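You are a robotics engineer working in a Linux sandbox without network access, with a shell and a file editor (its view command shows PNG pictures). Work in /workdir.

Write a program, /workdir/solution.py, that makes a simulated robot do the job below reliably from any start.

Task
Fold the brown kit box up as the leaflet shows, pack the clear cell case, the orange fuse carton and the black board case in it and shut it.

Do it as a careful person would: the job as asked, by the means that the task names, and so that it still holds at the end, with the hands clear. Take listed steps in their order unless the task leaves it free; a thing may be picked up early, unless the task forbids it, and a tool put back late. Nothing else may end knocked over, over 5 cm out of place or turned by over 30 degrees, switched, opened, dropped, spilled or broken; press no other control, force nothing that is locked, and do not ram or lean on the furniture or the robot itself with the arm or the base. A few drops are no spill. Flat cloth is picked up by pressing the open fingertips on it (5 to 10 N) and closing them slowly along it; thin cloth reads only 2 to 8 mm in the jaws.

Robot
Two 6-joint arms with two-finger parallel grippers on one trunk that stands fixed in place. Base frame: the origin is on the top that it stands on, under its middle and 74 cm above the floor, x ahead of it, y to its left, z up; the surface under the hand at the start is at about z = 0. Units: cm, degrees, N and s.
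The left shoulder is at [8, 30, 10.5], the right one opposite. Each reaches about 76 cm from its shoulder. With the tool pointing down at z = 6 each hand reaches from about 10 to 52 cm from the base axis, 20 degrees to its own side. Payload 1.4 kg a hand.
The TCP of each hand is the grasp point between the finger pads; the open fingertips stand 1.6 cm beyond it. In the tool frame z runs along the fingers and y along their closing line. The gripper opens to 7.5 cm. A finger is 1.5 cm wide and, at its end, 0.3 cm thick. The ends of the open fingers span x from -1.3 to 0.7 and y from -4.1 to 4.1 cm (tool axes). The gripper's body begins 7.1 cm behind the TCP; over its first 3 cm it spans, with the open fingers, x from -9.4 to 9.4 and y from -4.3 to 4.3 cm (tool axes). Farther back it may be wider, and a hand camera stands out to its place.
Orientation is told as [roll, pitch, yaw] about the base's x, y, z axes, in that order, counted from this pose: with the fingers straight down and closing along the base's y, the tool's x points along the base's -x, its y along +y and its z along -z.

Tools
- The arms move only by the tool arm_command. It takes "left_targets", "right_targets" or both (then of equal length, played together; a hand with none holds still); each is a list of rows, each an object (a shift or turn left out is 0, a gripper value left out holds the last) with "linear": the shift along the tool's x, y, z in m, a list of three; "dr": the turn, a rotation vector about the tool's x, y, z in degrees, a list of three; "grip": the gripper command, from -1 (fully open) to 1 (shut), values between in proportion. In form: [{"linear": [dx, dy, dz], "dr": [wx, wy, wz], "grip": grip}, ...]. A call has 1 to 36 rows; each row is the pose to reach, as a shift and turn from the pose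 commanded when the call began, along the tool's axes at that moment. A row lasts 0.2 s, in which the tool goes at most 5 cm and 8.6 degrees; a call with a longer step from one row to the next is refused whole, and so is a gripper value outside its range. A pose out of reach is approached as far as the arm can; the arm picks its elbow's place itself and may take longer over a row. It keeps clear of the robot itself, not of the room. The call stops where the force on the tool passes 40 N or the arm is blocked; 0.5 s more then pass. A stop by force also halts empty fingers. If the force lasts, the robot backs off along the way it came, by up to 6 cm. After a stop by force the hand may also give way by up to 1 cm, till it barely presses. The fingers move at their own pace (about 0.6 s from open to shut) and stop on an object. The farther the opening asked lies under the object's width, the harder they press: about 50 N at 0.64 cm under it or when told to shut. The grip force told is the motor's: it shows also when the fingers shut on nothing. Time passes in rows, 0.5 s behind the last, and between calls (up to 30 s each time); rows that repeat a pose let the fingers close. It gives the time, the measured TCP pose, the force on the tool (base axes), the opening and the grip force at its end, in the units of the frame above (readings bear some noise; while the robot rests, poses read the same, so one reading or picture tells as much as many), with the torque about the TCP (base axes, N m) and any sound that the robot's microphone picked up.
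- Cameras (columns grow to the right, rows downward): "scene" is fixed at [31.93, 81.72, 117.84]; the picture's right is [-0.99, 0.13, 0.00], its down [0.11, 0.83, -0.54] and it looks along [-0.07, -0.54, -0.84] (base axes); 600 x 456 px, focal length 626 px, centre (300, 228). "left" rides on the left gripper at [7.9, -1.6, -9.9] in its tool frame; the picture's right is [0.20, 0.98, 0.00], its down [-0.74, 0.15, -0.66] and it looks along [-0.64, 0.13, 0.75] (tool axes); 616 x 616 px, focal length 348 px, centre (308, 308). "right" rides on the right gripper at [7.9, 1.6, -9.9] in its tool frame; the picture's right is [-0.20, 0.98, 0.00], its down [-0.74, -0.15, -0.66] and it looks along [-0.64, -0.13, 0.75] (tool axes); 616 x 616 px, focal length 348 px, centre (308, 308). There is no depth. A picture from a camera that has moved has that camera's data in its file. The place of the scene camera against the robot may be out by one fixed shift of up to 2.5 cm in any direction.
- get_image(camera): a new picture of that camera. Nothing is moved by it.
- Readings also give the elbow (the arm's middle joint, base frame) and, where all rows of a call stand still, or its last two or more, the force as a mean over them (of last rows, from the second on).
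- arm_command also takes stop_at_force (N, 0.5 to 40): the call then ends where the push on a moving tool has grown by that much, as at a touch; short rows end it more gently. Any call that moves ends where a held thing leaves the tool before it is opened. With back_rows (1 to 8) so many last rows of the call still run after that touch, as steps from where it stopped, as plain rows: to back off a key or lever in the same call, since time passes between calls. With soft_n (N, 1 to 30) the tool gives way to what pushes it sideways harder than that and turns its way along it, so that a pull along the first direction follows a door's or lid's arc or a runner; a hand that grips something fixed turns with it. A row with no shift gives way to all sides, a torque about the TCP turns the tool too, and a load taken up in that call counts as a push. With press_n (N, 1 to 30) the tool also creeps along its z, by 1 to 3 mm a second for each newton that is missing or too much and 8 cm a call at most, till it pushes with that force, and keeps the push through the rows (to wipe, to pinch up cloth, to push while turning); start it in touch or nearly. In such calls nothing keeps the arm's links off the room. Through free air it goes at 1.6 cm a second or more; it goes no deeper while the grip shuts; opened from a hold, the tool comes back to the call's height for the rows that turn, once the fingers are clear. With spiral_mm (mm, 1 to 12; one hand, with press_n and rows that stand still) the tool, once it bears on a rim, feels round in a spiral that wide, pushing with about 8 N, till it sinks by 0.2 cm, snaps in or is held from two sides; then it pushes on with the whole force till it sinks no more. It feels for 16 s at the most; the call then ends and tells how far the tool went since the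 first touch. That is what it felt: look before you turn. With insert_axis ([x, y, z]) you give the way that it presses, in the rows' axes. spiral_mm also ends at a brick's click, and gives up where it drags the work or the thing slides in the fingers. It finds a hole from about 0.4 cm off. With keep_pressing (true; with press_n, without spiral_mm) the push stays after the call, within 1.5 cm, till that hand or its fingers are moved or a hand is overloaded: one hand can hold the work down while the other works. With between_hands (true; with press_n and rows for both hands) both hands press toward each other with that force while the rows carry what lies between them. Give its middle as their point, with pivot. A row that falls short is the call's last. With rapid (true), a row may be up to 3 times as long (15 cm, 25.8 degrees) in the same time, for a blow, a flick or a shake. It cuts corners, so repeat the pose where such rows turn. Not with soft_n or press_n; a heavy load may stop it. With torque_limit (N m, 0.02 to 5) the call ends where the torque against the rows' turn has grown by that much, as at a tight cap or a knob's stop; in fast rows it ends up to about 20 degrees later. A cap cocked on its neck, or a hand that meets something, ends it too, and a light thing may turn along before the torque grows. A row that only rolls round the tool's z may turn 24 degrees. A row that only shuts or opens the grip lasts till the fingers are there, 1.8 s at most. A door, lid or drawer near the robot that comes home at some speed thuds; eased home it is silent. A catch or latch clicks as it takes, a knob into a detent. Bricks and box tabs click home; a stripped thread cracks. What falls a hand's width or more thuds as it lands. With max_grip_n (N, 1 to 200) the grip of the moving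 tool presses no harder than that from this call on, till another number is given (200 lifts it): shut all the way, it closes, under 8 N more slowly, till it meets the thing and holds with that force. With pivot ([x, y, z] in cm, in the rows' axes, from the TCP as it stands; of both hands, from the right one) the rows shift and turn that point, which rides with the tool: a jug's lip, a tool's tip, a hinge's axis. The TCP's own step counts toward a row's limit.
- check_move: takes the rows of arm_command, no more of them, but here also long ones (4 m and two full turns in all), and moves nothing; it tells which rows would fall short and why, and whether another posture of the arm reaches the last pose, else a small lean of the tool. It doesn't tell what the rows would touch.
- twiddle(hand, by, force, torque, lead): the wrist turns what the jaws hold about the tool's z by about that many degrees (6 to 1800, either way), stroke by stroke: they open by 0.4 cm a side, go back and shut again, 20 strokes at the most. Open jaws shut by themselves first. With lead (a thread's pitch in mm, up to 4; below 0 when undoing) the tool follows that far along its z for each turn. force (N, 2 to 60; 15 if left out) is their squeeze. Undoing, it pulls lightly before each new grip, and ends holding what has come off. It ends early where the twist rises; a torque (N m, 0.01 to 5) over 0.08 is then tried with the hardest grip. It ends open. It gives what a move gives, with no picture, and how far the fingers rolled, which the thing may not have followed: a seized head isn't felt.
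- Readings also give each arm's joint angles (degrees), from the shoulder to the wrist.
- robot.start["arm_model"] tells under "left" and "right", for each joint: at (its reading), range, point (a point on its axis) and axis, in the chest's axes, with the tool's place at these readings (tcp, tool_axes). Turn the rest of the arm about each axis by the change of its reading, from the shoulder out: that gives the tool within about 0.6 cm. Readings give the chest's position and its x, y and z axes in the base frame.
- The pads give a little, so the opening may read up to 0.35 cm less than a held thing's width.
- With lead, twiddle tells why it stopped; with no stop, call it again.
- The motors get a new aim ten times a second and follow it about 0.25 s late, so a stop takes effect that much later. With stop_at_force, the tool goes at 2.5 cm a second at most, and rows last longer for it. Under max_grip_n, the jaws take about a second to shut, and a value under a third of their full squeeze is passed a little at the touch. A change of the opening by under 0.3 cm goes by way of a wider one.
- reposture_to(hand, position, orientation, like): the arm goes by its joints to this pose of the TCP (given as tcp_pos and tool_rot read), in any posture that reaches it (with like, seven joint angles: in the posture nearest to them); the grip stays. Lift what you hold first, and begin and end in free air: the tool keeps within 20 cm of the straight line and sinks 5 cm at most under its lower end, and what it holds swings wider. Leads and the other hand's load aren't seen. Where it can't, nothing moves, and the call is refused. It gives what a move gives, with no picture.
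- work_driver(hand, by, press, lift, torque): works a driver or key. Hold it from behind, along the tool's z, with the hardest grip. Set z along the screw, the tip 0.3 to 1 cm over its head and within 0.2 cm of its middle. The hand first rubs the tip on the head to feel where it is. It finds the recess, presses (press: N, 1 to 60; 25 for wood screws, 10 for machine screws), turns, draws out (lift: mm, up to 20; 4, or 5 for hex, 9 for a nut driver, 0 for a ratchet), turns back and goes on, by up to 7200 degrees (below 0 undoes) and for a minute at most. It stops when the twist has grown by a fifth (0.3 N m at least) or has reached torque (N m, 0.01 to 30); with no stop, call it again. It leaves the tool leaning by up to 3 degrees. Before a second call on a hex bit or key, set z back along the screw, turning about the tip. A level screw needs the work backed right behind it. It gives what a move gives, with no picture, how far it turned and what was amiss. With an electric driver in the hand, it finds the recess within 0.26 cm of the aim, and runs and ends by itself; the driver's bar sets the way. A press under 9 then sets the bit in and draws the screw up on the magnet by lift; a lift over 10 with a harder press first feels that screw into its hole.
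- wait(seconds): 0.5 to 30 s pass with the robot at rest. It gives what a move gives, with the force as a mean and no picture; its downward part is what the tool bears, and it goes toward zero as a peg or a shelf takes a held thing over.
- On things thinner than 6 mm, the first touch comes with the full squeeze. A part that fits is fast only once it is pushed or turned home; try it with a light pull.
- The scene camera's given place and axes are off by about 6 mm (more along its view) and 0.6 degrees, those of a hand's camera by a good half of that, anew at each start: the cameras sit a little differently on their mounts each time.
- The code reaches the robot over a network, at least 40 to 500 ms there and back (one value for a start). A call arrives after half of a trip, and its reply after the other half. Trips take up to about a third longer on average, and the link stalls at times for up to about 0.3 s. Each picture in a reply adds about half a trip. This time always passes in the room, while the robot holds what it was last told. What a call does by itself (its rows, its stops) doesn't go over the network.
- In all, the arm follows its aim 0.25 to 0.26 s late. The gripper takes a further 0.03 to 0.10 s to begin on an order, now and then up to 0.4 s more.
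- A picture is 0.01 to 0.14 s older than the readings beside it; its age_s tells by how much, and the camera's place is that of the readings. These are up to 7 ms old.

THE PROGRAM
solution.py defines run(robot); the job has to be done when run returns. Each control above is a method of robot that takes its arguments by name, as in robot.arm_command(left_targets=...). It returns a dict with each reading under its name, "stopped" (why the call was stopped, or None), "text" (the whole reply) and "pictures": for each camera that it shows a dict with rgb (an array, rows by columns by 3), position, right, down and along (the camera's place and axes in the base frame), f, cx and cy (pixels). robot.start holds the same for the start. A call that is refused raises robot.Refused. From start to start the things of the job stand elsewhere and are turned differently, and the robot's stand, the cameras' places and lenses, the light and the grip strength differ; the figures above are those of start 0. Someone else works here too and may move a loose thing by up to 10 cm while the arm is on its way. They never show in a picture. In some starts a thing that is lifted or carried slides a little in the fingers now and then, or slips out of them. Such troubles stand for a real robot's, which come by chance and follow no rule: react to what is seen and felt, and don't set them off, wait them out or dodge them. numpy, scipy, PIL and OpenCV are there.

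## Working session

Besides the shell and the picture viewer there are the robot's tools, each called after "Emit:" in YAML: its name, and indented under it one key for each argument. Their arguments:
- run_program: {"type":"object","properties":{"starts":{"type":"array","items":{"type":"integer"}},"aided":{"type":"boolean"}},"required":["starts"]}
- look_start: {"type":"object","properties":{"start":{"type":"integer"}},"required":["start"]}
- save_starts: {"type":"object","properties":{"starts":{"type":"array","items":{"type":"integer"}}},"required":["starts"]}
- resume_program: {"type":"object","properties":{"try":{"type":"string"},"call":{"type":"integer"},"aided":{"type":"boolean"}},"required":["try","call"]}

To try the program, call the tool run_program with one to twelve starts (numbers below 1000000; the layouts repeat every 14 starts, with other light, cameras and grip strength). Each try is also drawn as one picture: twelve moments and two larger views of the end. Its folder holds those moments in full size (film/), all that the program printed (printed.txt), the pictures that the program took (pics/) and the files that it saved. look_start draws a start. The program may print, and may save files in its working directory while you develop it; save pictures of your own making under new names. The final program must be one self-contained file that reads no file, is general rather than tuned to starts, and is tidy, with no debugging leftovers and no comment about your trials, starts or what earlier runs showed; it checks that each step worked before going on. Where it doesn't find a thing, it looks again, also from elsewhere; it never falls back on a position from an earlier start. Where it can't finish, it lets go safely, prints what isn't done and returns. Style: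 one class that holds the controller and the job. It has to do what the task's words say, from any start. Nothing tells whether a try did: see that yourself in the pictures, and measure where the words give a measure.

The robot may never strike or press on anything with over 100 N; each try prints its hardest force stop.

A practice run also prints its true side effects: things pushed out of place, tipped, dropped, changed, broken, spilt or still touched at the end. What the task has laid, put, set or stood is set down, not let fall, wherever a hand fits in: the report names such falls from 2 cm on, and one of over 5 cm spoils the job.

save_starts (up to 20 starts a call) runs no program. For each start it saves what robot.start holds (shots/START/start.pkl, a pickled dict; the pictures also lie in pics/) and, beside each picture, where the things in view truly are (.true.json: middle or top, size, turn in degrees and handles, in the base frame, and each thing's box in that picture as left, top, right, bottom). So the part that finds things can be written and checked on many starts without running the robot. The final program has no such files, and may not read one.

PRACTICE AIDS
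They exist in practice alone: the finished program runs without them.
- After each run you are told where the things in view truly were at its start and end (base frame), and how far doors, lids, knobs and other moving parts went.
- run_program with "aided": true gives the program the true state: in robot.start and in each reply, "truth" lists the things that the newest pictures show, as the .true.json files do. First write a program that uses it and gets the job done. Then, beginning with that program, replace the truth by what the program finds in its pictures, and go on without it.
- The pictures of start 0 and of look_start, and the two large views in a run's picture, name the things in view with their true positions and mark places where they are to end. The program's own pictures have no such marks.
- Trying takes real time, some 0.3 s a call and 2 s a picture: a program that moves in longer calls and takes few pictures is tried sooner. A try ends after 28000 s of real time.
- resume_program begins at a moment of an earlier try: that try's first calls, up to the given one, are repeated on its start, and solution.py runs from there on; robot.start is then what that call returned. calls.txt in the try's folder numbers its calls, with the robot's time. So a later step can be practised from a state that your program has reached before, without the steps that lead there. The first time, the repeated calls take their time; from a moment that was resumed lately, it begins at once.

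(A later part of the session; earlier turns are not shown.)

```bash
cd /workdir; cat dev/kin.py; cat dev/rig.py; cat dev/rig2.py; cat solution.py
```

```text
import numpy as np
from scipy.spatial.transform import Rotation as Rot
R0=np.diag([-1.,1,-1])
def rpy(r): return Rot.from_euler('xyz',r,degrees=True).as_matrix()@R0
def to_rpy(R): return Rot.from_matrix(R@R0).as_euler('xyz',degrees=True)
def rot(a,deg):
    a=np.asarray(a,float); a=a/np.linalg.norm(a); t=np.radians(deg)
    K=np.array([[0,-a[2],a[1]],[a[2],0,-a[0]],[-a[1],a[0],0]])
    return np.eye(3)+np.sin(t)*K+(1-np.cos(t))*K@K
J=[0,1,3,4,5,6]
class Arm:
    def __init__(s,start,h):
        m=start['arm_model'][h]; c=np.array(start['chest position'])
        s.at=np.array(m['at'])[J]; s.rng=np.array(m['range'])[J]
        s.pt=np.array(m['point'])[J]+c; s.ax=np.array(m['axis'])[J]; s.ax/=np.linalg.norm(s.ax,axis=1)[:,None]
        s.tcp=np.array(m['tcp'])+c; s.R=np.array(m['tool_axes']).T
        u,_,v=np.linalg.svd(s.R); s.R=u@v
    def fk(s,q,full=False):
        R=np.eye(3); t=np.zeros(3); P=[];A=[]
        for i in range(6):
            P.append(R@s.pt[i]+t); A.append(R@s.ax[i])
            Ri=rot(s.ax[i],q[i]-s.at[i]); t=t+R@(s.pt[i]-Ri@s.pt[i]); R=R@Ri
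        p=R@s.tcp+t
        if full: return p,R@s.R,np.array(P),np.array(A)
        return p,R@s.R
    def ik(s,p,R,q0,it=40):
        q=np.array(q0,float)
        for _ in range(it):
            pp,RR,P,A=s.fk(q,True)
            e=np.r_[p-pp,15*Rot.from_matrix(R@RR.T).as_rotvec()]
            if np.linalg.norm(e)<0.01: break
            Jm=np.vstack([np.cross(A,pp-P).T,15*A.T])
            dq=np.degrees(np.linalg.solve(Jm.T@Jm+1.0*np.eye(6),Jm.T@e))
            dq*=min(1,20/np.abs(dq).max())
            q=np.clip(q+dq,s.rng[:,0],s.rng[:,1])
        return q,np.linalg.norm(e)
import numpy as np, json, pickle, sys
from kin import *
np.set_printoptions(precision=2,suppress=True,linewidth=170)
HS=('left','right')
class Rig:
    def __init__(s,robot,logname='log.txt'):
        s.r=robot; s.o=robot.start; s.logf=open(logname,'w'); s.n=0
        if 'arm_model' in robot.start: st=robot.start
        else: st=pickle.load(open('/workdir/shots/0/start.pkl','rb'))
        s.arm={h:Arm(st,h) for h in HS}
        s.cmd={h:s.pose(h) for h in HS}
    def log(s,*a): print(*a,file=s.logf,flush=True)
    def pose(s,h): return np.array(s.o[h+'_tcp_pos']),rpy(s.o[h+'_tool_rot'])
    def q(s,h): return np.array(s.o[h+'_joint angles'])[J]
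    def F(s,h): return np.array(s.o[h+'_ft_force'])
    def state(s,h):
        o=s.o; return f"{h[0]} p{np.array(o[h+'_tcp_pos'])} r{np.array(o[h+'_tool_rot'])} F{s.F(h)} w{o[h+'_gripper_width']} q{s.q(h)}"
    def path(s,h,poses,v=3.,w=7.):
        p0,Ra=s.cmd[h]; out=[]
        for t in poses:
            p,Rb=np.array(t[0],float),t[1]; g=t[2] if len(t)>2 else None
            rv=Rot.from_matrix(Ra.T@Rb).as_rotvec()
            n=max(1,int(np.ceil(max(np.linalg.norm(p-p0)/v,np.degrees(np.linalg.norm(rv))/w)-1e-6)))
            for i in range(1,n+1): out.append((p0+(p-p0)*i/n,Ra@Rot.from_rotvec(rv*i/n).as_matrix(),g))
            p0,Ra=p,Rb
        return out
    def play(s,paths,**kw):
        n=max(len(p) for p in paths.values())
        paths={h:p+[p[-1]]*(n-len(p)) for h,p in paths.items()}
        for k in range(0,n,36):
            args={}
            for h,P in paths.items():
                p0,Ra=s.cmd[h]; rows=[]
                for p,R,g in P[k:k+36]:
                    r=dict(linear=[float(x) for x in Ra.T@(p-p0)/100],dr=[float(x) for x in Rot.from_matrix(Ra.T@R).as_rotvec(degrees=True)])
                    if g is not None: r['grip']=float(g)
                    rows.append(r)
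                args[h+'_targets']=rows
            s.o=o=s.r.arm_command(**args,**kw); s.n+=1
            extra=[l for l in o['text'].split('\n') if not l.startswith(('time_s','left_','right_','chest','left joints allow','right joints allow'))]
            bad=bool(o['stopped']) or 'out of reach' in o['text']
            for h,P in paths.items():
                s.cmd[h]=s.pose(h) if bad else P[k:k+36][-1][:2]
                s.log(f"#{s.n} t{o['time_s']}",s.state(h),'aim',P[k:k+36][-1][0],to_rpy(P[k:k+36][-1][1]))
            if extra or bad: s.log('    ',o['stopped'],extra)
            if bad: return False
        return True
    def go(s,h,p,R=None,g=None,v=3.,w=7.,**kw):
        if R is None: R=s.cmd[h][1]
        elif np.ndim(R)==1: R=rpy(R)
        return s.play({h:s.path(h,[(p,R,g)],v,w)},**kw)
    def goq(s,h,q,g=None):
        a=s.arm[h]; q0=s.q(h); q=np.array(q,float)
        n=int(np.abs(q-q0).max()/5)+1
        return s.play({h:s.path(h,[(*a.fk(q0+(q-q0)*i/n),g) for i in range(1,n+1)],4.5,8.)})
    def goj(s,h,p,R,g=None):
        if np.ndim(R)==1: R=rpy(R)
        q,e=s.arm[h].ik(np.array(p,float),R,s.q(h),80)
        if e>0.1: s.log('IK err',e,q)
        return s.goq(h,q,g)
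    def pic(s,c,name=None):
        o=s.r.get_image(camera=c); s.n+=1
        P=dict(o['pictures'][c]); P['truth']=o.get('truth'); P['o']={k:v for k,v in s.o.items() if k not in('pictures','truth','text')}
        if name: pickle.dump(P,open(name+'.pkl','wb'))
        if P['truth']: s.log(f'#{s.n} pic',c,name,{t['name'][14:]:t['now'] for t in P['truth'] if 'now' in t and abs(t['now'])>0.5},[(t['centre'],t['yaw'],t['tilt']) for t in P['truth'] if t['name']=='brown kit box'])
        return P
from rig import *
DB=np.array([.25,.65,.4,.55,.5,.45]); BIAS=np.array([0,.15,-.2,0,0,0])
KP=np.array([80,80,80,10,10,10.])
TIP=np.array([0.,0,1.6])
def grav(arm,q):
    p,R,P,A=arm.fk(q,True)
    ms=[(1.2,(P[1]+P[2])/2,1),(1.0,(P[2]+P[3])/2,2),(0.45,(P[3]+P[4])/2,3),(0.4,(P[4]+P[5])/2,4),(0.7,p+R@[-4.4,0,-9.5],5)]
    return np.array([sum(A[j]@np.cross((x-P[j])/100,[0,0,-9.81*m]) for m,x,k in ms if k>=j) for j in range(6)])
def grip(w): return float(np.clip(1-2*w/7.5,-1,1))
def frame(z,y):
    z=np.array(z,float); z/=np.linalg.norm(z); y=np.array(y,float); y-=z*(y@z); y/=np.linalg.norm(y)
    return np.array([np.cross(y,z),y,z]).T
class Rig2(Rig):
    """poses are true fingertip poses in the box frame"""
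    def __init__(s,robot):
        super().__init__(robot); s.cal={h:pickle.load(open(f'/workdir/dev/cal9_{h}.pkl','rb')) for h in HS}
        s.bc=np.array([20.88,-14.1,0]); s.bR=rot([0,0,1],229.)
        s.aim={h:s.tip(h) for h in HS}; s.fs={h:np.zeros(6) for h in HS}; s.qd={h:s.q(h) for h in HS}; s.Fd={h:np.zeros(3) for h in HS}; s.qc={}; s.dF=3; s.rec=[]
    def tfk(s,h,q):
        x=s.cal[h]['x']; a=s.arm[h]
        p,R=a.fk(q+x[:6]+x[12:18]*grav(a,q)); R=R@Rot.from_rotvec(x[24:27],degrees=True).as_matrix()
        B=Rot.from_rotvec(x[30:33],degrees=True).as_matrix()
        return B@(p-a.pt[0])+a.pt[0]+x[33:36]/5,B@R
    def cam(s,h):
        c=s.cal[h]; x=c['x']; p,R=s.tfk(h,s.q(h))
        return p+R@(c['Mt']+x[6:9]),R@Rot.from_rotvec(x[9:12],degrees=True).as_matrix()@c['MR']
    def tip(s,h):
        p,R=s.tfk(h,s.q(h)); return s.bR.T@(p+R@TIP-s.bc),s.bR.T@R
    def tocmd(s,h,p,R,q):
        R=s.bR@R; p=s.bR@p+s.bc-R@TIP; a=s.arm[h]; pc,Rc=p,R
        for _ in range(3):
            q,e=a.ik(pc,Rc,q,60); pt,Rt=s.tfk(h,q); pn,Rn=a.fk(q)
            pc=pn+p-pt; Rc=R@Rt.T@Rn
        if e>0.1: s.log('   IK fail',h,p,q,e)
        return pc,Rc,q
    def rebox(s):
        for t in s.o.get('truth') or []:
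            if t['name']=='brown kit box':
                old=(s.bc,s.bR); s.bc=np.r_[t['centre'][:2],0]; s.bR=rot([0,0,1],t['yaw']+90)
                for h in HS: s.aim[h]=(s.bR.T@(old[1]@s.aim[h][0]+old[0]-s.bc),s.bR.T@old[1]@s.aim[h][1])
    def conv(s,h,poses,v,w):
        """pose = (tip, R[, grip[, force on the world[, contact offset in tool]]])"""
        keep=s.cmd[h]; q=s.qd[h]; out=[]; a=s.arm[h]
        for t in poses:
            F1=np.array(t[3] if len(t)>3 else [0,0,0],float); off=np.array(t[4] if len(t)>4 else [0,0,0],float); F0=s.Fd[h]
            s.cmd[h]=s.aim[h]; P=s.path(h,[t[:3]],v,w); n=int(np.ceil(np.linalg.norm(F1-F0)/s.dF))
            if n>len(P):
                p0,Ra=s.aim[h]; rv=Rot.from_matrix(Ra.T@t[1]).as_rotvec()
                P=[(p0+(np.array(t[0])-p0)*i/n,Ra@Rot.from_rotvec(rv*i/n).as_matrix(),P[0][2]) for i in range(1,n+1)]
            for i,(p,R,g) in enumerate(P):
                pc,Rc,q=s.tocmd(h,p,R,q); F=s.bR@(F0+(F1-F0)*(i+1)/len(P))
                s.fs[h]=np.clip(s.fs[h]+(q-s.qd[h])/0.15,-1,1); s.qd[h]=q
                pp,RR,PP,A=a.fk(q,True); tau=np.cross(A,(pp+RR@(TIP+off)-PP)/100)@F
                s.qc[h]=q+s.fs[h]*DB-BIAS+np.degrees(tau/KP)
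                out.append((*a.fk(s.qc[h]),g))
            s.aim[h]=P[-1][:2]; s.Fd[h]=F1
        s.cmd[h]=keep
        return s.path(h,out,4.9,8.5)
    def ang(s,n):
        return {t['name'][14:]:t.get('now') for t in s.o['truth']}.get(n)
    def tl(s):
        T=s.o.get('truth') or []
        return ' '.join(f"{''.join(w[0] for w in t['name'].split()[3:]) if t['name'][14:] not in ('lid',) else 'lid'}={t['now']:.0f}" for t in T if 'now' in t and abs(t['now'])>0.5)+''.join(f" box{(s.bR.T@(np.array(t['centre'])-s.bc)).round(1)} {(t['yaw']+90-np.degrees(np.arctan2(s.bR[1,0],s.bR[0,0]))+180)%360-180:.0f} {t['tilt']}" for t in T if t['name']=='brown kit box')
    def mv(s,h,poses,v=2.,w=6.,tag='',**kw):
        if isinstance(h,str): poses={h:poses}
        else: poses=dict(zip(h,poses))
        lg=s.log; s.log=lambda *a: lg(*a) if str(a[0]).startswith('  ') else None
        ok=s.play({k:s.conv(k,P,v,w) for k,P in poses.items()},**kw); s.log=lg
        for k in poses:
            p,R=s.tip(k); dr=Rot.from_matrix(R@s.aim[k][1].T).as_rotvec(degrees=True)
            s.log(f"#{s.n} {tag} {k[0]} tip{p} err{(p-s.aim[k][0]).round(1)} F{(s.bR.T@s.F(k)).round(1)} w{s.o[k+'_gripper_width']} |",s.tl())
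            s.rec.append((k,s.qc[k],s.q(k),s.F(k),s.o[k+'_wrist_torque'])); pickle.dump(s.rec,open('rec.pkl','wb'))
            if not ok: s.aim[k]=(p,R); s.Fd[k]=np.zeros(3)
        return ok
    def jmv(s,h,p,R,g=None):
        pc,Rc,q=s.tocmd(h,np.array(p,float),R,np.array([0,10,90,60,90,0.])); lg=s.log; s.log=lambda *a: lg(*a) if str(a[0]).startswith('  ') else None; s.goq(h,q,g); s.log=lg; s.aim[h]=(np.array(p,float),R); s.qd[h]=q; s.fs[h]=np.zeros(6); s.Fd[h]=np.zeros(3)
    def pic(s,c,name=None):
        o=s.r.get_image(camera=c); s.n+=1; s.o=dict(s.o,truth=o.get('truth'))
        P=dict(o['pictures'][c]); P['truth']=o.get('truth'); P['o']={k:v for k,v in s.o.items() if k not in('pictures','truth','text')}
        if c!='scene': P['tcam']=s.cam(c)
        P['tools']={h:s.tfk(h,s.q(h)) for h in HS}
        if name: pickle.dump(P,open(name+'.pkl','wb'))
        s.log(f'#{s.n} pic',c,name,s.tl()); return P
import sys; sys.path.insert(0,'/workdir/dev')
from rig2 import *
def run(robot):
    g=Rig2(robot); B=g.bR.T; lg=g.log; g.log=lambda *a:0
    g.goj('left',[28,30,18],[0,-15,0]); g.goj('right',[28,-30,16],[0,-10,0],-1); g.goj('left',[26,14,14],[0,0,-30],1); g.log=lg
    RL=B@rpy([0,-30,-65])
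    g.jmv('left',[-1,-4,5],RL,1)
    g.mv('left',[([-1,-4,1.5],RL),([-1,-4,0.3],RL),([-1,-4,0.3],RL,1,[0,0,-15])],v=1,tag='hold')
    g.pic('left'); g.rebox()
    def P(y,z,tilt,F=(0,0,0)):
        R=rot([1,0,0],-tilt)@frame([0,0,-1],[0,-1,0]); return (np.array([0,y,z])+R@[0,3.75,0],R,None,F,[0,-3.75,0])
    def pad():
        p,R=g.tip('right'); return f"      pad {p-R@[0,3.75,0]} tilt {np.degrees(np.arcsin(-R[1,2])):.1f}"
    for tilt,N,fast in ((8,4,0),(8,8,0),(8,8,1),(15,8,1),(8,12,1)):
        g.log('TRY',tilt,N,fast); g.rebox()
        g.jmv('right',*P(14,4,tilt)[:2],-1)
        g.mv('right',[P(13.6,0.5,tilt),P(13.5,0,tilt,[0,0,-1])],v=1,tag='down')
        g.mv('right',[P(13,0,tilt,[0,-N,-1])],v=0.5,tag='in'); g.log(pad())
        best=0
        for z in ((1.8,) if fast else (0.3,0.6,1.0,1.4,1.8)):
            g.mv('right',[P(9.15+np.sqrt(3.85**2-z*z),z,tilt,[0,-N,1])],v=0.6 if fast else 0.4,tag='up'); a=g.ang('left side'); g.log(pad())
            if a<best-3 or (z>0.9 and a<2): break
            best=max(a,best)
        if g.ang('left side')>25: break
        g.mv('right',[P(13,3,tilt)],tag='off')
    g.pic('right','p1')
    if g.ang('left side')<25: return
    for y,z in ((11.5,1.6),(10.5,1.8),(9.3,2),(8.5,2.2),(7.7,2.0),(7,1.8)):
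        g.mv('right',[P(y,z,22)],v=0.5,tag='push'); g.log(pad())
        g.mv('right',[P(13,z,22)],v=1,tag='back')
    g.pic('right','p9'); g.pic('left','p9l')
    g.o=g.r.wait(seconds=10); g.log(g.tl())
    g.o=g.r.wait(seconds=30); g.log(g.tl())
```

View /workdir/start0/pics/000_scene.png

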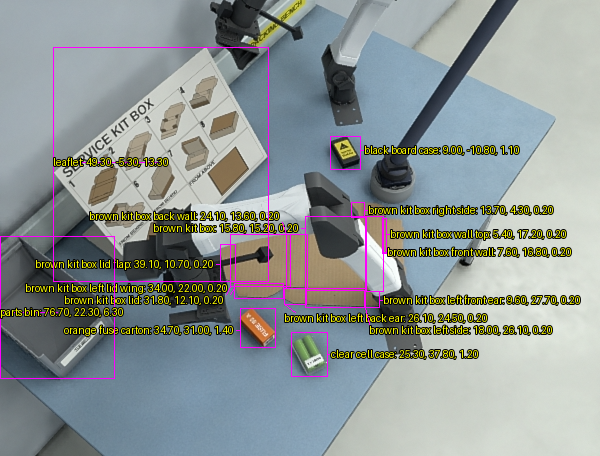

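```bash
cd /workdir; cat runs/010_start9/log.txt | cut -c1-170 | tail -32; cat dev/top.py; cat tab.py; ls runs/010_start9 runs/010_start9/pics; ls /tmp/*.png 2>/dev/null
```

```text
      pad [ 0.06 12.54  0.22] tilt 9.1
#18 up r tip[0.05 8.8  0.99] err[ 0.  -0.4 -0.1] F[ 0.2  7.7 -4.1] w7.5 | ls=6 box[0.  0.  0.2] 0 0
      pad [ 0.06 12.5   0.4 ] tilt 9.2
#19 up r tip[0.06 8.78 1.27] err[ 0.1 -0.4 -0.3] F[ 0.5  8.5 -4.5] w7.5 | ls=10 box[0.  0.  0.2] 0 0
      pad [ 0.09 12.48  0.67] tilt 9.2
#20 up r tip[0.1  8.7  1.59] err[ 0.1 -0.3 -0.3] F[ 0.6  9.7 -4.8] w7.5 | ls=14 box[ 0.1 -0.1  0.2] 0 0
      pad [ 0.11 12.4   1.  ] tilt 9.1
#21 up r tip[1.24 5.06 2.86] err[ 1.2 -3.8  0.5] F[-1.7  2.  -2.4] w7.5 |  box[ 0.1 -0.1  0.2] 0 0
      pad [1.37 8.65 1.79] tilt 16.6
#22 off r tip[0.42 8.86 3.47] err[ 0.4 -0.4 -0.1] F[ 0.3 -1.1 -2.4] w7.5 |  box[ 0.1 -0.1  0.2] 0 0
TRY 8 8 1
#24 down r tip[-0.24  9.48  0.57] err[-0.2 -0.3  0. ] F[2.3 0.5 3.1] w7.49 |  box[0.  0.  0.2] 0 0
#25 in r tip[-0.03  8.84  0.65] err[-0.  -0.4  0.1] F[-2.1 11.2  0.9] w7.5 |  box[0.  0.  0.2] 0 0
      pad [-0.01 12.54  0.03] tilt 9.5
#26 up r tip[1.23 5.21 2.78] err[ 1.2 -3.6  0.5] F[ 0.9 -0.7 -2.1] w7.5 |  box[0.  0.  0.2] 0 0
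      pad [1.33 8.81 1.73] tilt 16.3
#27 off r tip[0.45 8.78 3.45] err[ 0.4 -0.5 -0.1] F[-2.   1.8 -1.7] w7.5 |  box[0.  0.  0.2] 0 0
TRY 15 8 1
#29 down r tip[-0.09  9.98  0.99] err[-0.1  0.1  0. ] F[1.6 1.  5.4] w7.5 |  box[0.  0.  0.2] 0 0
#30 in r tip[-0.07  8.97  1.16] err[-0.1 -0.4  0.2] F[-4.9 11.6 -0.2] w7.5 |  box[0.  0.  0.2] 0 0
      pad [-0.04 12.56  0.1 ] tilt 16.4
#31 up r tip[1.37 4.9  3.75] err[ 1.4 -4.   1. ] F[-0.4  1.  -2.4] w7.5 | ls=1 box[0.  0.  0.2] 0 0
      pad [1.57 8.32 2.22] tilt 24.3
#32 off r tip[0.46 8.87 4.06] err[ 0.5 -0.5  0.1] F[ 3.2 -3.3 -2.2] w7.5 | ls=1 box[0.  0.  0.2] 0 0
TRY 8 12 1
#34 down r tip[-0.11  9.51  0.55] err[-0.1 -0.3  0. ] F[-0.8  0.9  6.1] w7.49 | ls=1 box[0.  0.  0.2] 0 0
#35 in r tip[0.18 8.73 0.66] err[ 0.2 -0.6  0.1] F[-2.8 15.6  3. ] w7.5 | ls=1 box[0.  0.  0.2] 0 0
      pad [ 0.21 12.43  0.03] tilt 9.7
#36 up r tip[0.37 8.25 2.07] err[ 0.4 -0.6 -0.3] F[-0.4 12.  -3.5] w7.5 | ls=22 box[ 0.  -0.4  0.2] -1 0
      pad [ 0.4  11.94  1.43] tilt 9.9
#37 off r tip[-0.05  9.03  3.32] err[-0.1 -0.3 -0.2] F[ 2.9 -4.4 -2.9] w7.5 | ls=6 box[ 0.  -0.4  0.2] -1 0
#38 pic right p1 ls=6 box[ 0.  -0.4  0.2] -1 0
import sys,json; sys.path.insert(0,'/workdir/dev')
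from flat import *
from PIL import Image
ims=[];S=3.6
for i in range(14):
    P=pickle.load(open(f'/workdir/shots/{i}/start.pkl','rb'))['pictures']['scene']; c,R=camof(P)
    gy,gx=np.meshgrid(np.arange(70,-60,-1/S),np.arange(80,-20,-1/S))
    u=proj(P,c,R,np.stack([gx,gy,0*gx],-1)).astype('f'); im=cv2.remap(P['rgb'],u[...,0],u[...,1],cv2.INTER_LINEAR)
    px=lambda x,y:(int((70-y)*S),int((80-x)*S))
    T={}
    for cc in ('scene','left','right'):
        for t in json.load(open(f'/workdir/shots/{i}/pics/000_{cc}.true.json'))['things']: T[t['name']]=t
    for n in ('leaflet','parts bin'):
        if n in T:
            t=T[n]; Rz=rot([0,0,1],t['yaw'])[:2,:2]; pts=[px(*(t['centre'][:2]+Rz@(np.array(s)*t['size'][:2])/2)) for s in ((1,1),(1,-1),(-1,-1),(-1,1))]
            cv2.polylines(im,[np.array(pts)],True,(255,0,0),1)
    for p in ((6,30),(6,-30),(0,0)): cv2.circle(im,px(*p),int(5*S),(255,255,0),1)
    for x in (20,30,40):
        for y in (-20,-10,0,10,20): cv2.circle(im,px(x,y),2,(255,0,255) if y else (0,255,0),-1)
    cv2.putText(im,str(i),(5,25),0,0.9,(255,0,0),2); ims.append(im)
ims+=[ims[0]*0]*2
Image.fromarray(np.vstack([np.hstack(ims[4*k:4*k+4]) for k in range(4)])).save('/workdir/pics/a.png')
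import json,pickle,sys
import numpy as np
for i in map(int,sys.argv[1:]):
    T={}
    for c in ('scene','left','right'):
        d=json.load(open(f'shots/{i}/pics/000_{c}.true.json'))
        for t in d['things']: T[t['name']]=t
    s=pickle.load(open(f'shots/{i}/start.pkl','rb'))
    b=T['brown kit box']
    print(i,'box',b['centre'][:2],b['size'],b['yaw'],'lid dir',(b['yaw']+90+180)%360-180, 'L',s['left_tcp_pos'],s['left_tool_rot'],'R',s['right_tcp_pos'],s['right_tool_rot'])
    for n in T:
        if not n.startswith('brown'): print('     ',n,T[n]['centre'],T[n]['size'],T[n]['yaw'])
    print('     cam',s['pictures']['scene']['position'],s['pictures']['scene']['f'], s['pictures']['left']['f'])
runs/010_start9:
calls.txt
film
film.png
log.txt
p1.pkl
pics
printed.txt
rec.pkl
solution.py

runs/010_start9/pics:
000_left.json
000_left.png
000_right.json
000_right.png
000_scene.json
000_scene.png
008_left.json
008_left.png
047_right.json
047_right.png
```

```bash
cd /workdir; python3 dev/top.py; python3 tab.py 0 1 2 3 4 5 6 7 8 9 10 11 12 13 | grep -v cam | sed 's/  */ /g' | cut -c1-75 | awk '{printf "%s%s", (/^[0-9]/?"\n":" |"), $0}' | sed 's/clear cell case/cell/; s/orange fuse carton/fuse/; s/black board case/board/; s/\[4.4, 7.4, 2.3\]//; s/\[3.2, 7.2, 2.8\]//; s/\[4.5, 7.7, 2.2\]//; s/\[42.0, 19.3, 26.5\]//'
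```

```text
0 box [15.8, 15.2] [18.3, 12.8, 0.3] -101.0 lid dir -11.0 L [39.78, 29.49,  | cell [25.3, 37.8, 1.2]  -162.0 | fuse [34.7, 31.0, 1.4]  -146.0 | board [9.0, -10.8, 1.1]  -166.0 | leaflet [49.3, -5.3, 13.3]  -136.0 | parts bin [76.7, 22.3, 6.3] [15.0, 23.5, 12.5] -135.0
1 box [31.5, 37.5] [18.3, 12.8, 0.3] -26.0 lid dir 64.0 L [18.89, 62.84, 10 | cell [52.5, 60.2, 1.2]  -26.0 | fuse [53.7, 50.4, 1.4]  -25.0 | board [17.9, 1.7, 1.1]  77.0
2 box [24.5, 33.3] [18.3, 12.8, 0.3] 157.0 lid dir -113.0 L [39.89, 29.53,  | cell [32.3, 50.7, 1.2]  -12.0 | fuse [47.8, 35.0, 1.4]  147.0 | board [0.5, 17.8, 1.1]  -95.0 | leaflet [55.9, 4.2, 13.3]  -139.0
3 box [35.4, 33.8] [18.3, 12.8, 0.3] 170.0 lid dir -100.0 L [18.87, 62.85,  | cell [37.1, 55.7, 1.2]  108.0 | fuse [55.7, 49.0, 1.4]  1.0 | board [11.8, 4.4, 1.1]  128.0 | leaflet [49.4, -1.8, 13.3]  -125.0
4 box [25.3, 29.6] [18.3, 12.8, 0.3] -141.0 lid dir -51.0 L [16.0, 54.26, 1 | cell [28.8, 53.1, 1.2]  -65.0 | fuse [52.2, 42.6, 1.4]  10.0 | board [19.8, 2.6, 1.1]  98.0
5 box [26.1, 34.3] [18.3, 12.8, 0.3] -131.0 lid dir -41.0 L [16.05, 54.14,  | cell [52.6, 41.5, 1.2]  121.0 | fuse [35.0, 49.9, 1.4]  -114.0 | board [12.5, 16.4, 1.1]  -89.0 | leaflet [61.0, 9.6, 13.3]  -133.0
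6 box [28.8, 31.4] [18.3, 12.8, 0.3] -137.0 lid dir -47.0 L [16.11, 54.12,  | cell [54.3, 50.1, 1.2]  -45.0 | fuse [33.9, 54.2, 1.4]  -21.0 | board [9.5, 17.4, 1.1]  -45.0 | leaflet [53.1, -4.0, 13.3]  -133.0
7 box [27.0, 19.9] [18.3, 12.8, 0.3] -98.0 lid dir -8.0 L [39.9, 29.49, 11. | cell [51.6, 34.4, 1.2]  -41.0 | fuse [44.2, 40.7, 1.4]  139.0 | board [10.9, 4.6, 1.1]  -116.0
8 box [30.5, 26.4] [18.3, 12.8, 0.3] 162.0 lid dir -108.0 L [39.57, 29.49,  | cell [50.1, 37.3, 1.2]  -80.0 | fuse [43.7, 60.5, 1.4]  115.0 | board [5.1, 14.0, 1.1]  -124.0
9 box [20.9, -14.1] [18.3, 12.8, 0.3] 139.0 lid dir -131.0 L [39.86, 29.52, | cell [0.9, -11.5, 1.2]  148.0 | fuse [20.2, 21.5, 1.4]  -114.0 | board [10.8, -47.2, 1.1]  38.0 | parts bin [53.5, 35.0, 6.3] [15.0, 23.5, 12.5] -90.0 | leaflet [54.7, -15.6, 13.3]  -85.0
10 box [25.0, -11.5] [18.3, 12.8, 0.3] 161.0 lid dir -109.0 L [39.63, 29.44 | cell [8.9, -9.4, 1.2]  170.0 | fuse [22.7, 14.8, 1.4]  180.0 | board [3.5, -47.0, 1.1]  -43.0 | parts bin [53.5, 25.0, 6.3] [15.0, 23.5, 12.5] -90.0 | leaflet [53.8, -17.4, 13.3]  -83.0
11 box [20.1, 15.5] [18.3, 12.8, 0.3] -46.0 lid dir 44.0 L [18.88, 62.91, 1 | cell [26.7, 46.5, 1.2]  118.0 | fuse [52.5, 32.4, 1.4]  139.0 | board [0.0, 13.4, 1.1]  -7.0 | leaflet [50.7, 1.1, 13.3]  -126.0
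12 box [27.1, 33.3] [18.3, 12.8, 0.3] 81.0 lid dir 171.0 L [39.82, 29.43, 1 | cell [28.7, 59.2, 1.2]  152.0 | fuse [45.4, 48.1, 1.4]  -30.0 | board [9.2, 9.3, 1.1]  -133.0 | leaflet [54.7, 8.8, 13.3]  -142.0
13 box [27.9, 29.6] [18.3, 12.8, 0.3] -81.0 lid dir 9.0 L [18.96, 62.66, 9. | cell [43.5, 52.8, 1.2]  92.0 | fuse [57.9, 42.7, 1.4]  -95.0 | board [17.4, 7.7, 1.1]  -9.0 | leaflet [57.4, 5.5, 13.3]  -141.0
```

View /workdir/pics/a.png

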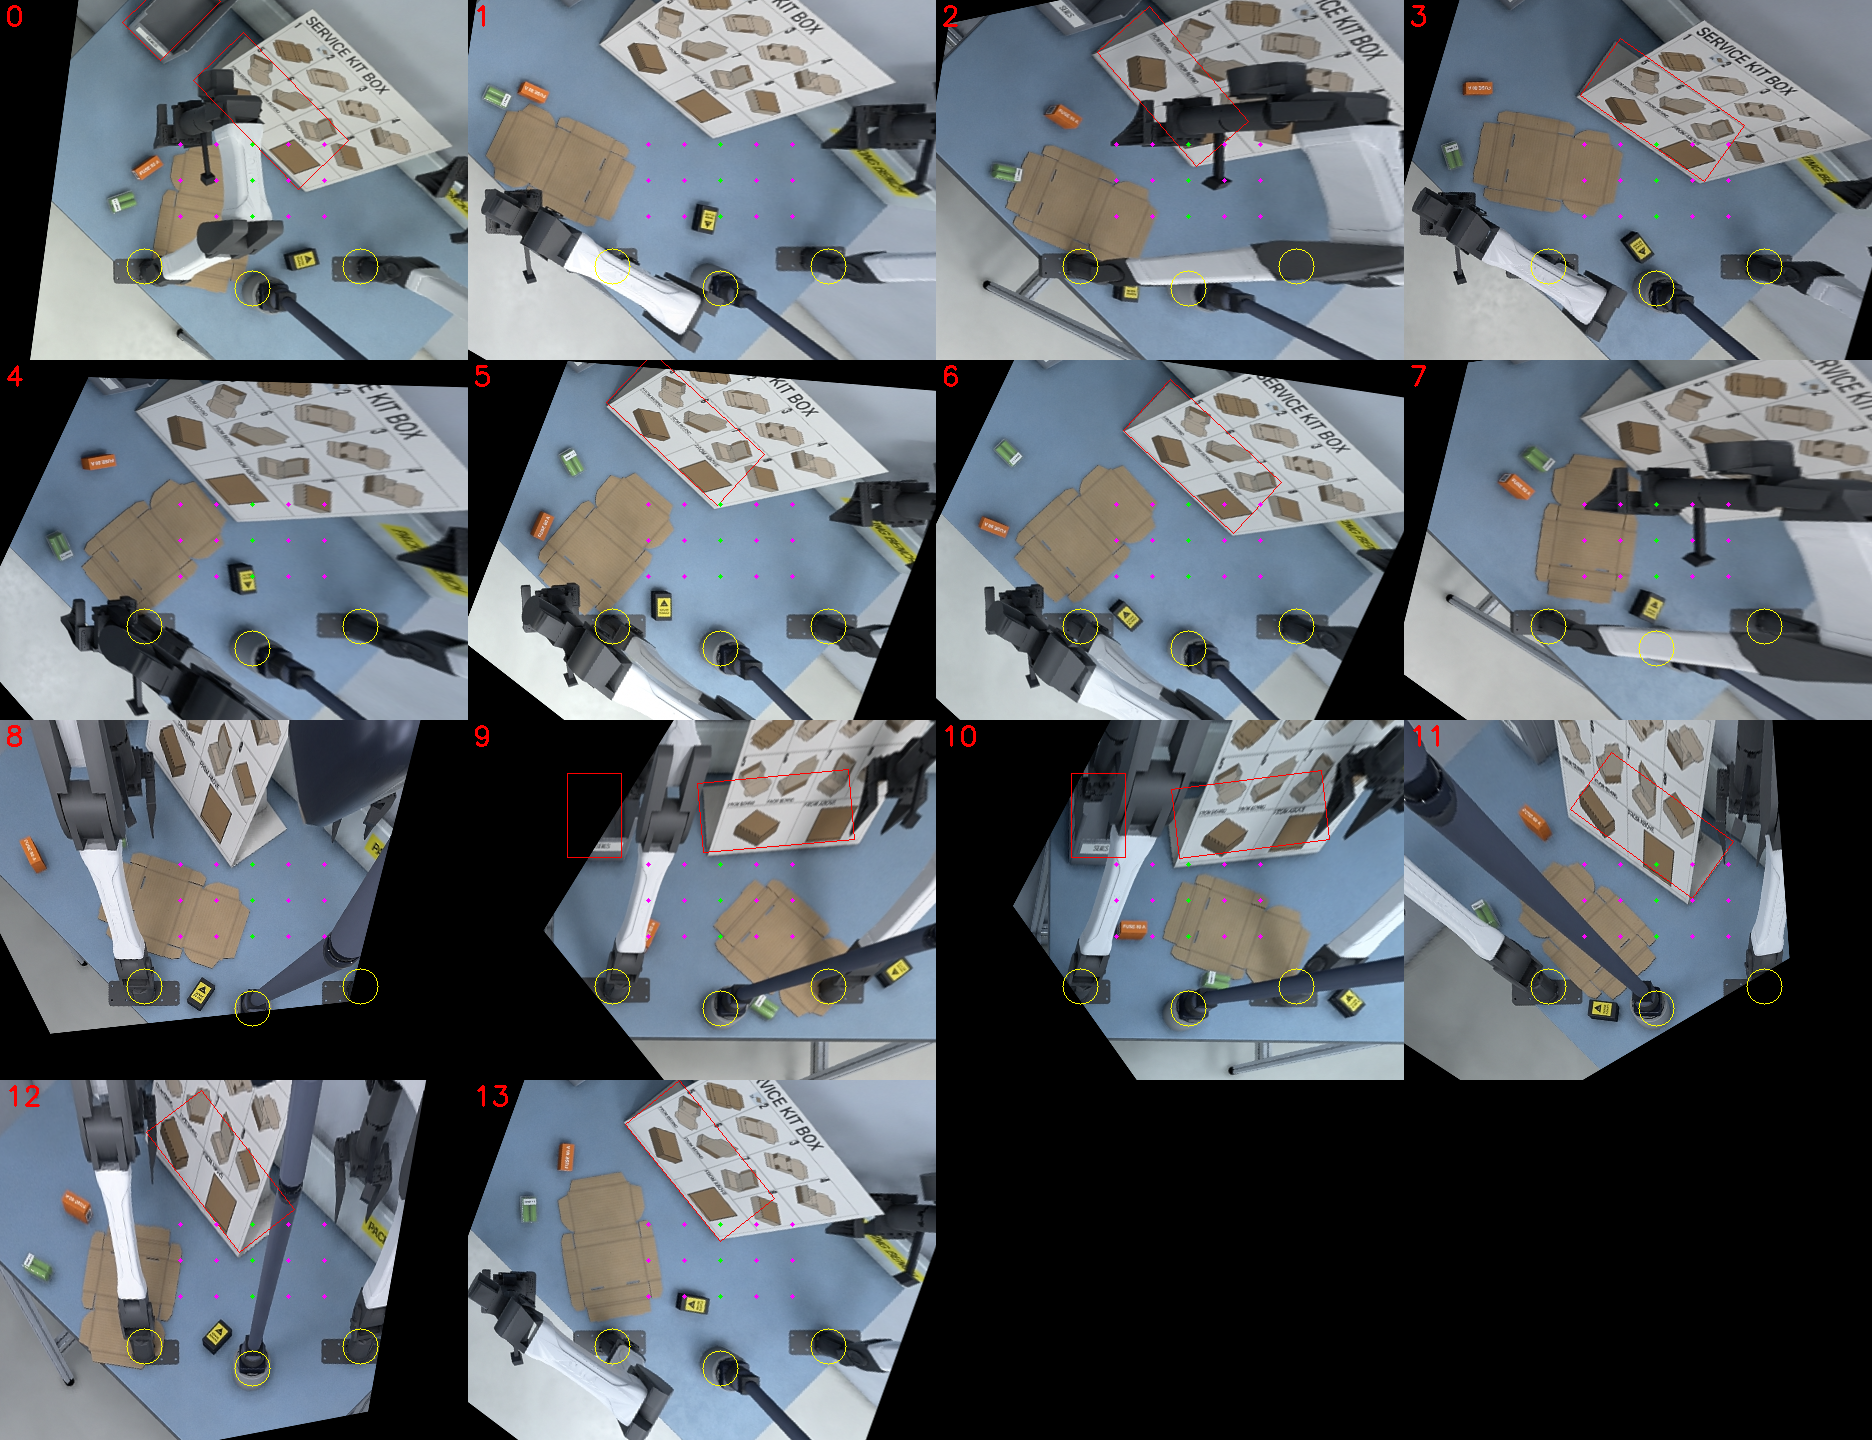

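```bash
cd /workdir; for d in runs/00[2-9]*; do echo $d $(ls $d/pics/*.png | wc -l) $(ls $d/*.pkl 2>/dev/null | xargs -n1 basename | head -12 | tr '\n' ' '); done; cat dev/flat.py | head -60; cat dev/mont.py
```

```text
runs/002_start0 7
runs/003_start10 20 b0.pkl b1.pkl b2.pkl g0.pkl g1.pkl g2.pkl g3.pkl g3l.pkl g4.pkl g5.pkl leaf0.pkl leaf1.pkl
runs/004_start9 48 c_left00.pkl c_left01.pkl c_left02.pkl c_left03.pkl c_left04.pkl c_left05.pkl c_left06.pkl c_left07.pkl c_left08.pkl c_left09.pkl c_left10.pkl c_left11.pkl
runs/005_start9 13 g0.pkl g1.pkl g2.pkl g3.pkl p0.pkl p0l.pkl p30.pkl p9.pkl p90.pkl p9l.pkl
runs/006_start9 13 g0.pkl g1.pkl g2.pkl g3.pkl p0.pkl p0l.pkl p30.pkl p9.pkl p90.pkl p9l.pkl
runs/007_start9 8 fric.pkl p0l.pkl p1.pkl p2.pkl p9.pkl p9l.pkl
runs/008_start9 7 p1.pkl p9.pkl p9l.pkl
runs/009_start9 5 p1.pkl
import numpy as np, cv2, pickle
from scipy.spatial.transform import Rotation as Rot
from scipy.ndimage import map_coordinates
from kin import *
HALF=[(-14.62,0),(-14.62,3.3),(-14.87,3.5),(-14.87,6.7),(-14.62,6.9),(-14.62,8.6),(-11.02,8.75),(-10.33,8.8),(-10.33,9.15),(-10.92,9.45),(-10.92,11.85),(-9.1,12.75),(-6.05,12.75),(-6.05,13.05),(6.05,13.05),(6.05,12.75),(8.7,12.75),(10.52,11.85),(10.52,9.45),(10.85,8.7),(11.6,10.0),(12.8,11.0),(14.4,11.56),(20.4,11.56),(21.4,8.7),(22.13,8.7),(22.13,8.1),(25.15,7.1),(25.15,0)]
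SKIP={7,8,18,12,14,25}
def samples():
    P=[];N=[]
    for s in (1,-1):
        for i in range(len(HALF)-1):
            if i in SKIP: continue
            a=np.array(HALF[i]);b=np.array(HALF[i+1]); L=np.linalg.norm(b-a)
            if L<0.6: continue
            t=(b-a)/L; n=np.array([-t[1],t[0]]); k=max(1,int(L/0.5))
            for j in range(k):
                p=a+(b-a)*(j+.5)/k; P.append([p[0],p[1]*s,0.3]); N.append([n[0],n[1]*s,0])
    return np.array(P),np.array(N)
SP,SN=samples()
def camof(P):
    R=np.array([P['right'],P['down'],P['along']]).T; u,_,v=np.linalg.svd(R)
    return np.array(P['position'],float),u@v
def proj(P,c,R,W):
    d=(W-c)@R; z=np.maximum(d[...,2],1e-3)
    return np.stack([P['cx']-.5+P['f']*d[...,0]/z,P['cy']-.5+P['f']*d[...,1]/z],-1)
def cardness(rgb):
    f=cv2.GaussianBlur(rgb.astype('f'),(0,0),0.8)
    return (f[...,0]-f[...,2])/(f[...,0]+f[...,2]+20)
def fitcam(P,bc,byaw,verbose=False):
    Rb=rot([0,0,1],byaw); W=SP@Rb.T+[bc[0],bc[1],0]; N=SN@Rb.T
    c,R=camof(P); im=cardness(P['rgb']); H,Wd=im.shape; lum=P['rgb'].astype('f').mean(2)
    for rng in (60,40,25,15,8,5,3,3):
        Wv=W.copy(); Wv[:,2]=np.where(((c-W)*N).sum(1)>0,0.0,0.3)
        u=proj(P,c,R,Wv); t=proj(P,c,R,Wv+0.1*np.cross(N,[0,0,1]))-u; n=np.stack([-t[:,1],t[:,0]],1); n/=np.linalg.norm(n,axis=1)[:,None]+1e-9
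        n*=np.sign(((proj(P,c,R,Wv+0.1*N)-u)*n).sum(1))[:,None]
        s=np.arange(-rng-4,rng+4.01,0.5); pts=u[:,None]+n[:,None]*s[None,:,None]
        v=map_coordinates(im,[pts[...,1],pts[...,0]],order=1,cval=np.nan); l=map_coordinates(lum,[pts[...,1],pts[...,0]],order=1,cval=np.nan)
        g=v[:,6:-10]-v[:,10:-6]; good=(v[:,:-16]>0.06)&(v[:,16:]<-0.08)&(l[:,16:]>60)
        g=np.where(good,np.nan_to_num(g),0)*(1-0.3*np.abs(s[8:-8])/rng); k=g.argmax(1); ok=(g.max(1)>0.08)&(((W-c)@R[:,2])>3)
        tgt=u+n*s[8:-8][k][:,None]
        if ok.sum()<15: return None
        for it in range(4):
            def res(x): return ((proj(P,c+x[:3],Rot.from_rotvec(x[3:]).as_matrix()@R,Wv[ok])-tgt[ok])*n[ok]).sum(1)
            r=res(np.zeros(6)); Jm=np.stack([(res(np.eye(6)[i]*1e-4)-r)/1e-4 for i in range(6)],1)
            w=1/(1+(r/(rng/4))**2); A=Jm.T@(Jm*w[:,None]); dx=-np.linalg.solve(A+np.diag([1,1,1,100,100,100])*rng**2*0.02,Jm.T@(w*r))
            c=c+dx[:3]; R=Rot.from_rotvec(dx[3:]).as_matrix()@R
    return dict(c=c,R=R,n=ok.sum(),rms=np.sqrt(np.median(r**2)),cov=np.linalg.inv(A+1e-6*np.eye(6)),r=r,ok=ok)
def rect(P,c,R,bc,byaw,S=30,X=(-17,27),Y=(-14.5,14.5),z=0.3):
    gx,gy=np.meshgrid(np.arange(X[0],X[1],1/S),np.arange(Y[1],Y[0],-1/S))
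    W=np.stack([gx,gy,np.full_like(gx,z)],-1)@rot([0,0,1],byaw).T+[bc[0],bc[1],0]
    u=proj(P,c,R,W).astype('f'); im=cv2.remap(P['rgb'],u[...,0],u[...,1],cv2.INTER_CUBIC)
    return im
import sys,pickle,numpy as np
from PIL import Image
def load(f):
    if f.endswith('.pkl'):
        P=pickle.load(open(f,'rb')); im=Image.fromarray(P['rgb'])
    else: im=Image.open(f).convert('RGB')
    if im.size[0]==im.size[1]: im=im.rotate(180)
    return im
if __name__=='__main__':
    out=sys.argv[1]; cols=int(sys.argv[2]); sc=float(sys.argv[3]); ims=[load(f) for f in sys.argv[4:]]
    ims=[i.resize((int(i.size[0]*sc),int(i.size[1]*sc)),Image.LANCZOS) for i in ims]
    w=max(i.size[0] for i in ims); h=max(i.size[1] for i in ims)
    W=Image.new('RGB',(w*cols,h*((len(ims)+cols-1)//cols)))
    for k,i in enumerate(ims): W.paste(i,(w*(k%cols),h*(k//cols)))
    W.save(out)basename: missing operand
Try 'basename --help' for more information.
xargs: basename: terminated by signal 13
xargs: basename: terminated by signal 13
```

```bash
cd /workdir; python3 dev/mont.py pics/a.png 3 0.75 runs/006_start9/g{0,1,2,3}.pkl runs/003_start10/leaf{0,1}.pkl
```

```text
(no output)
```

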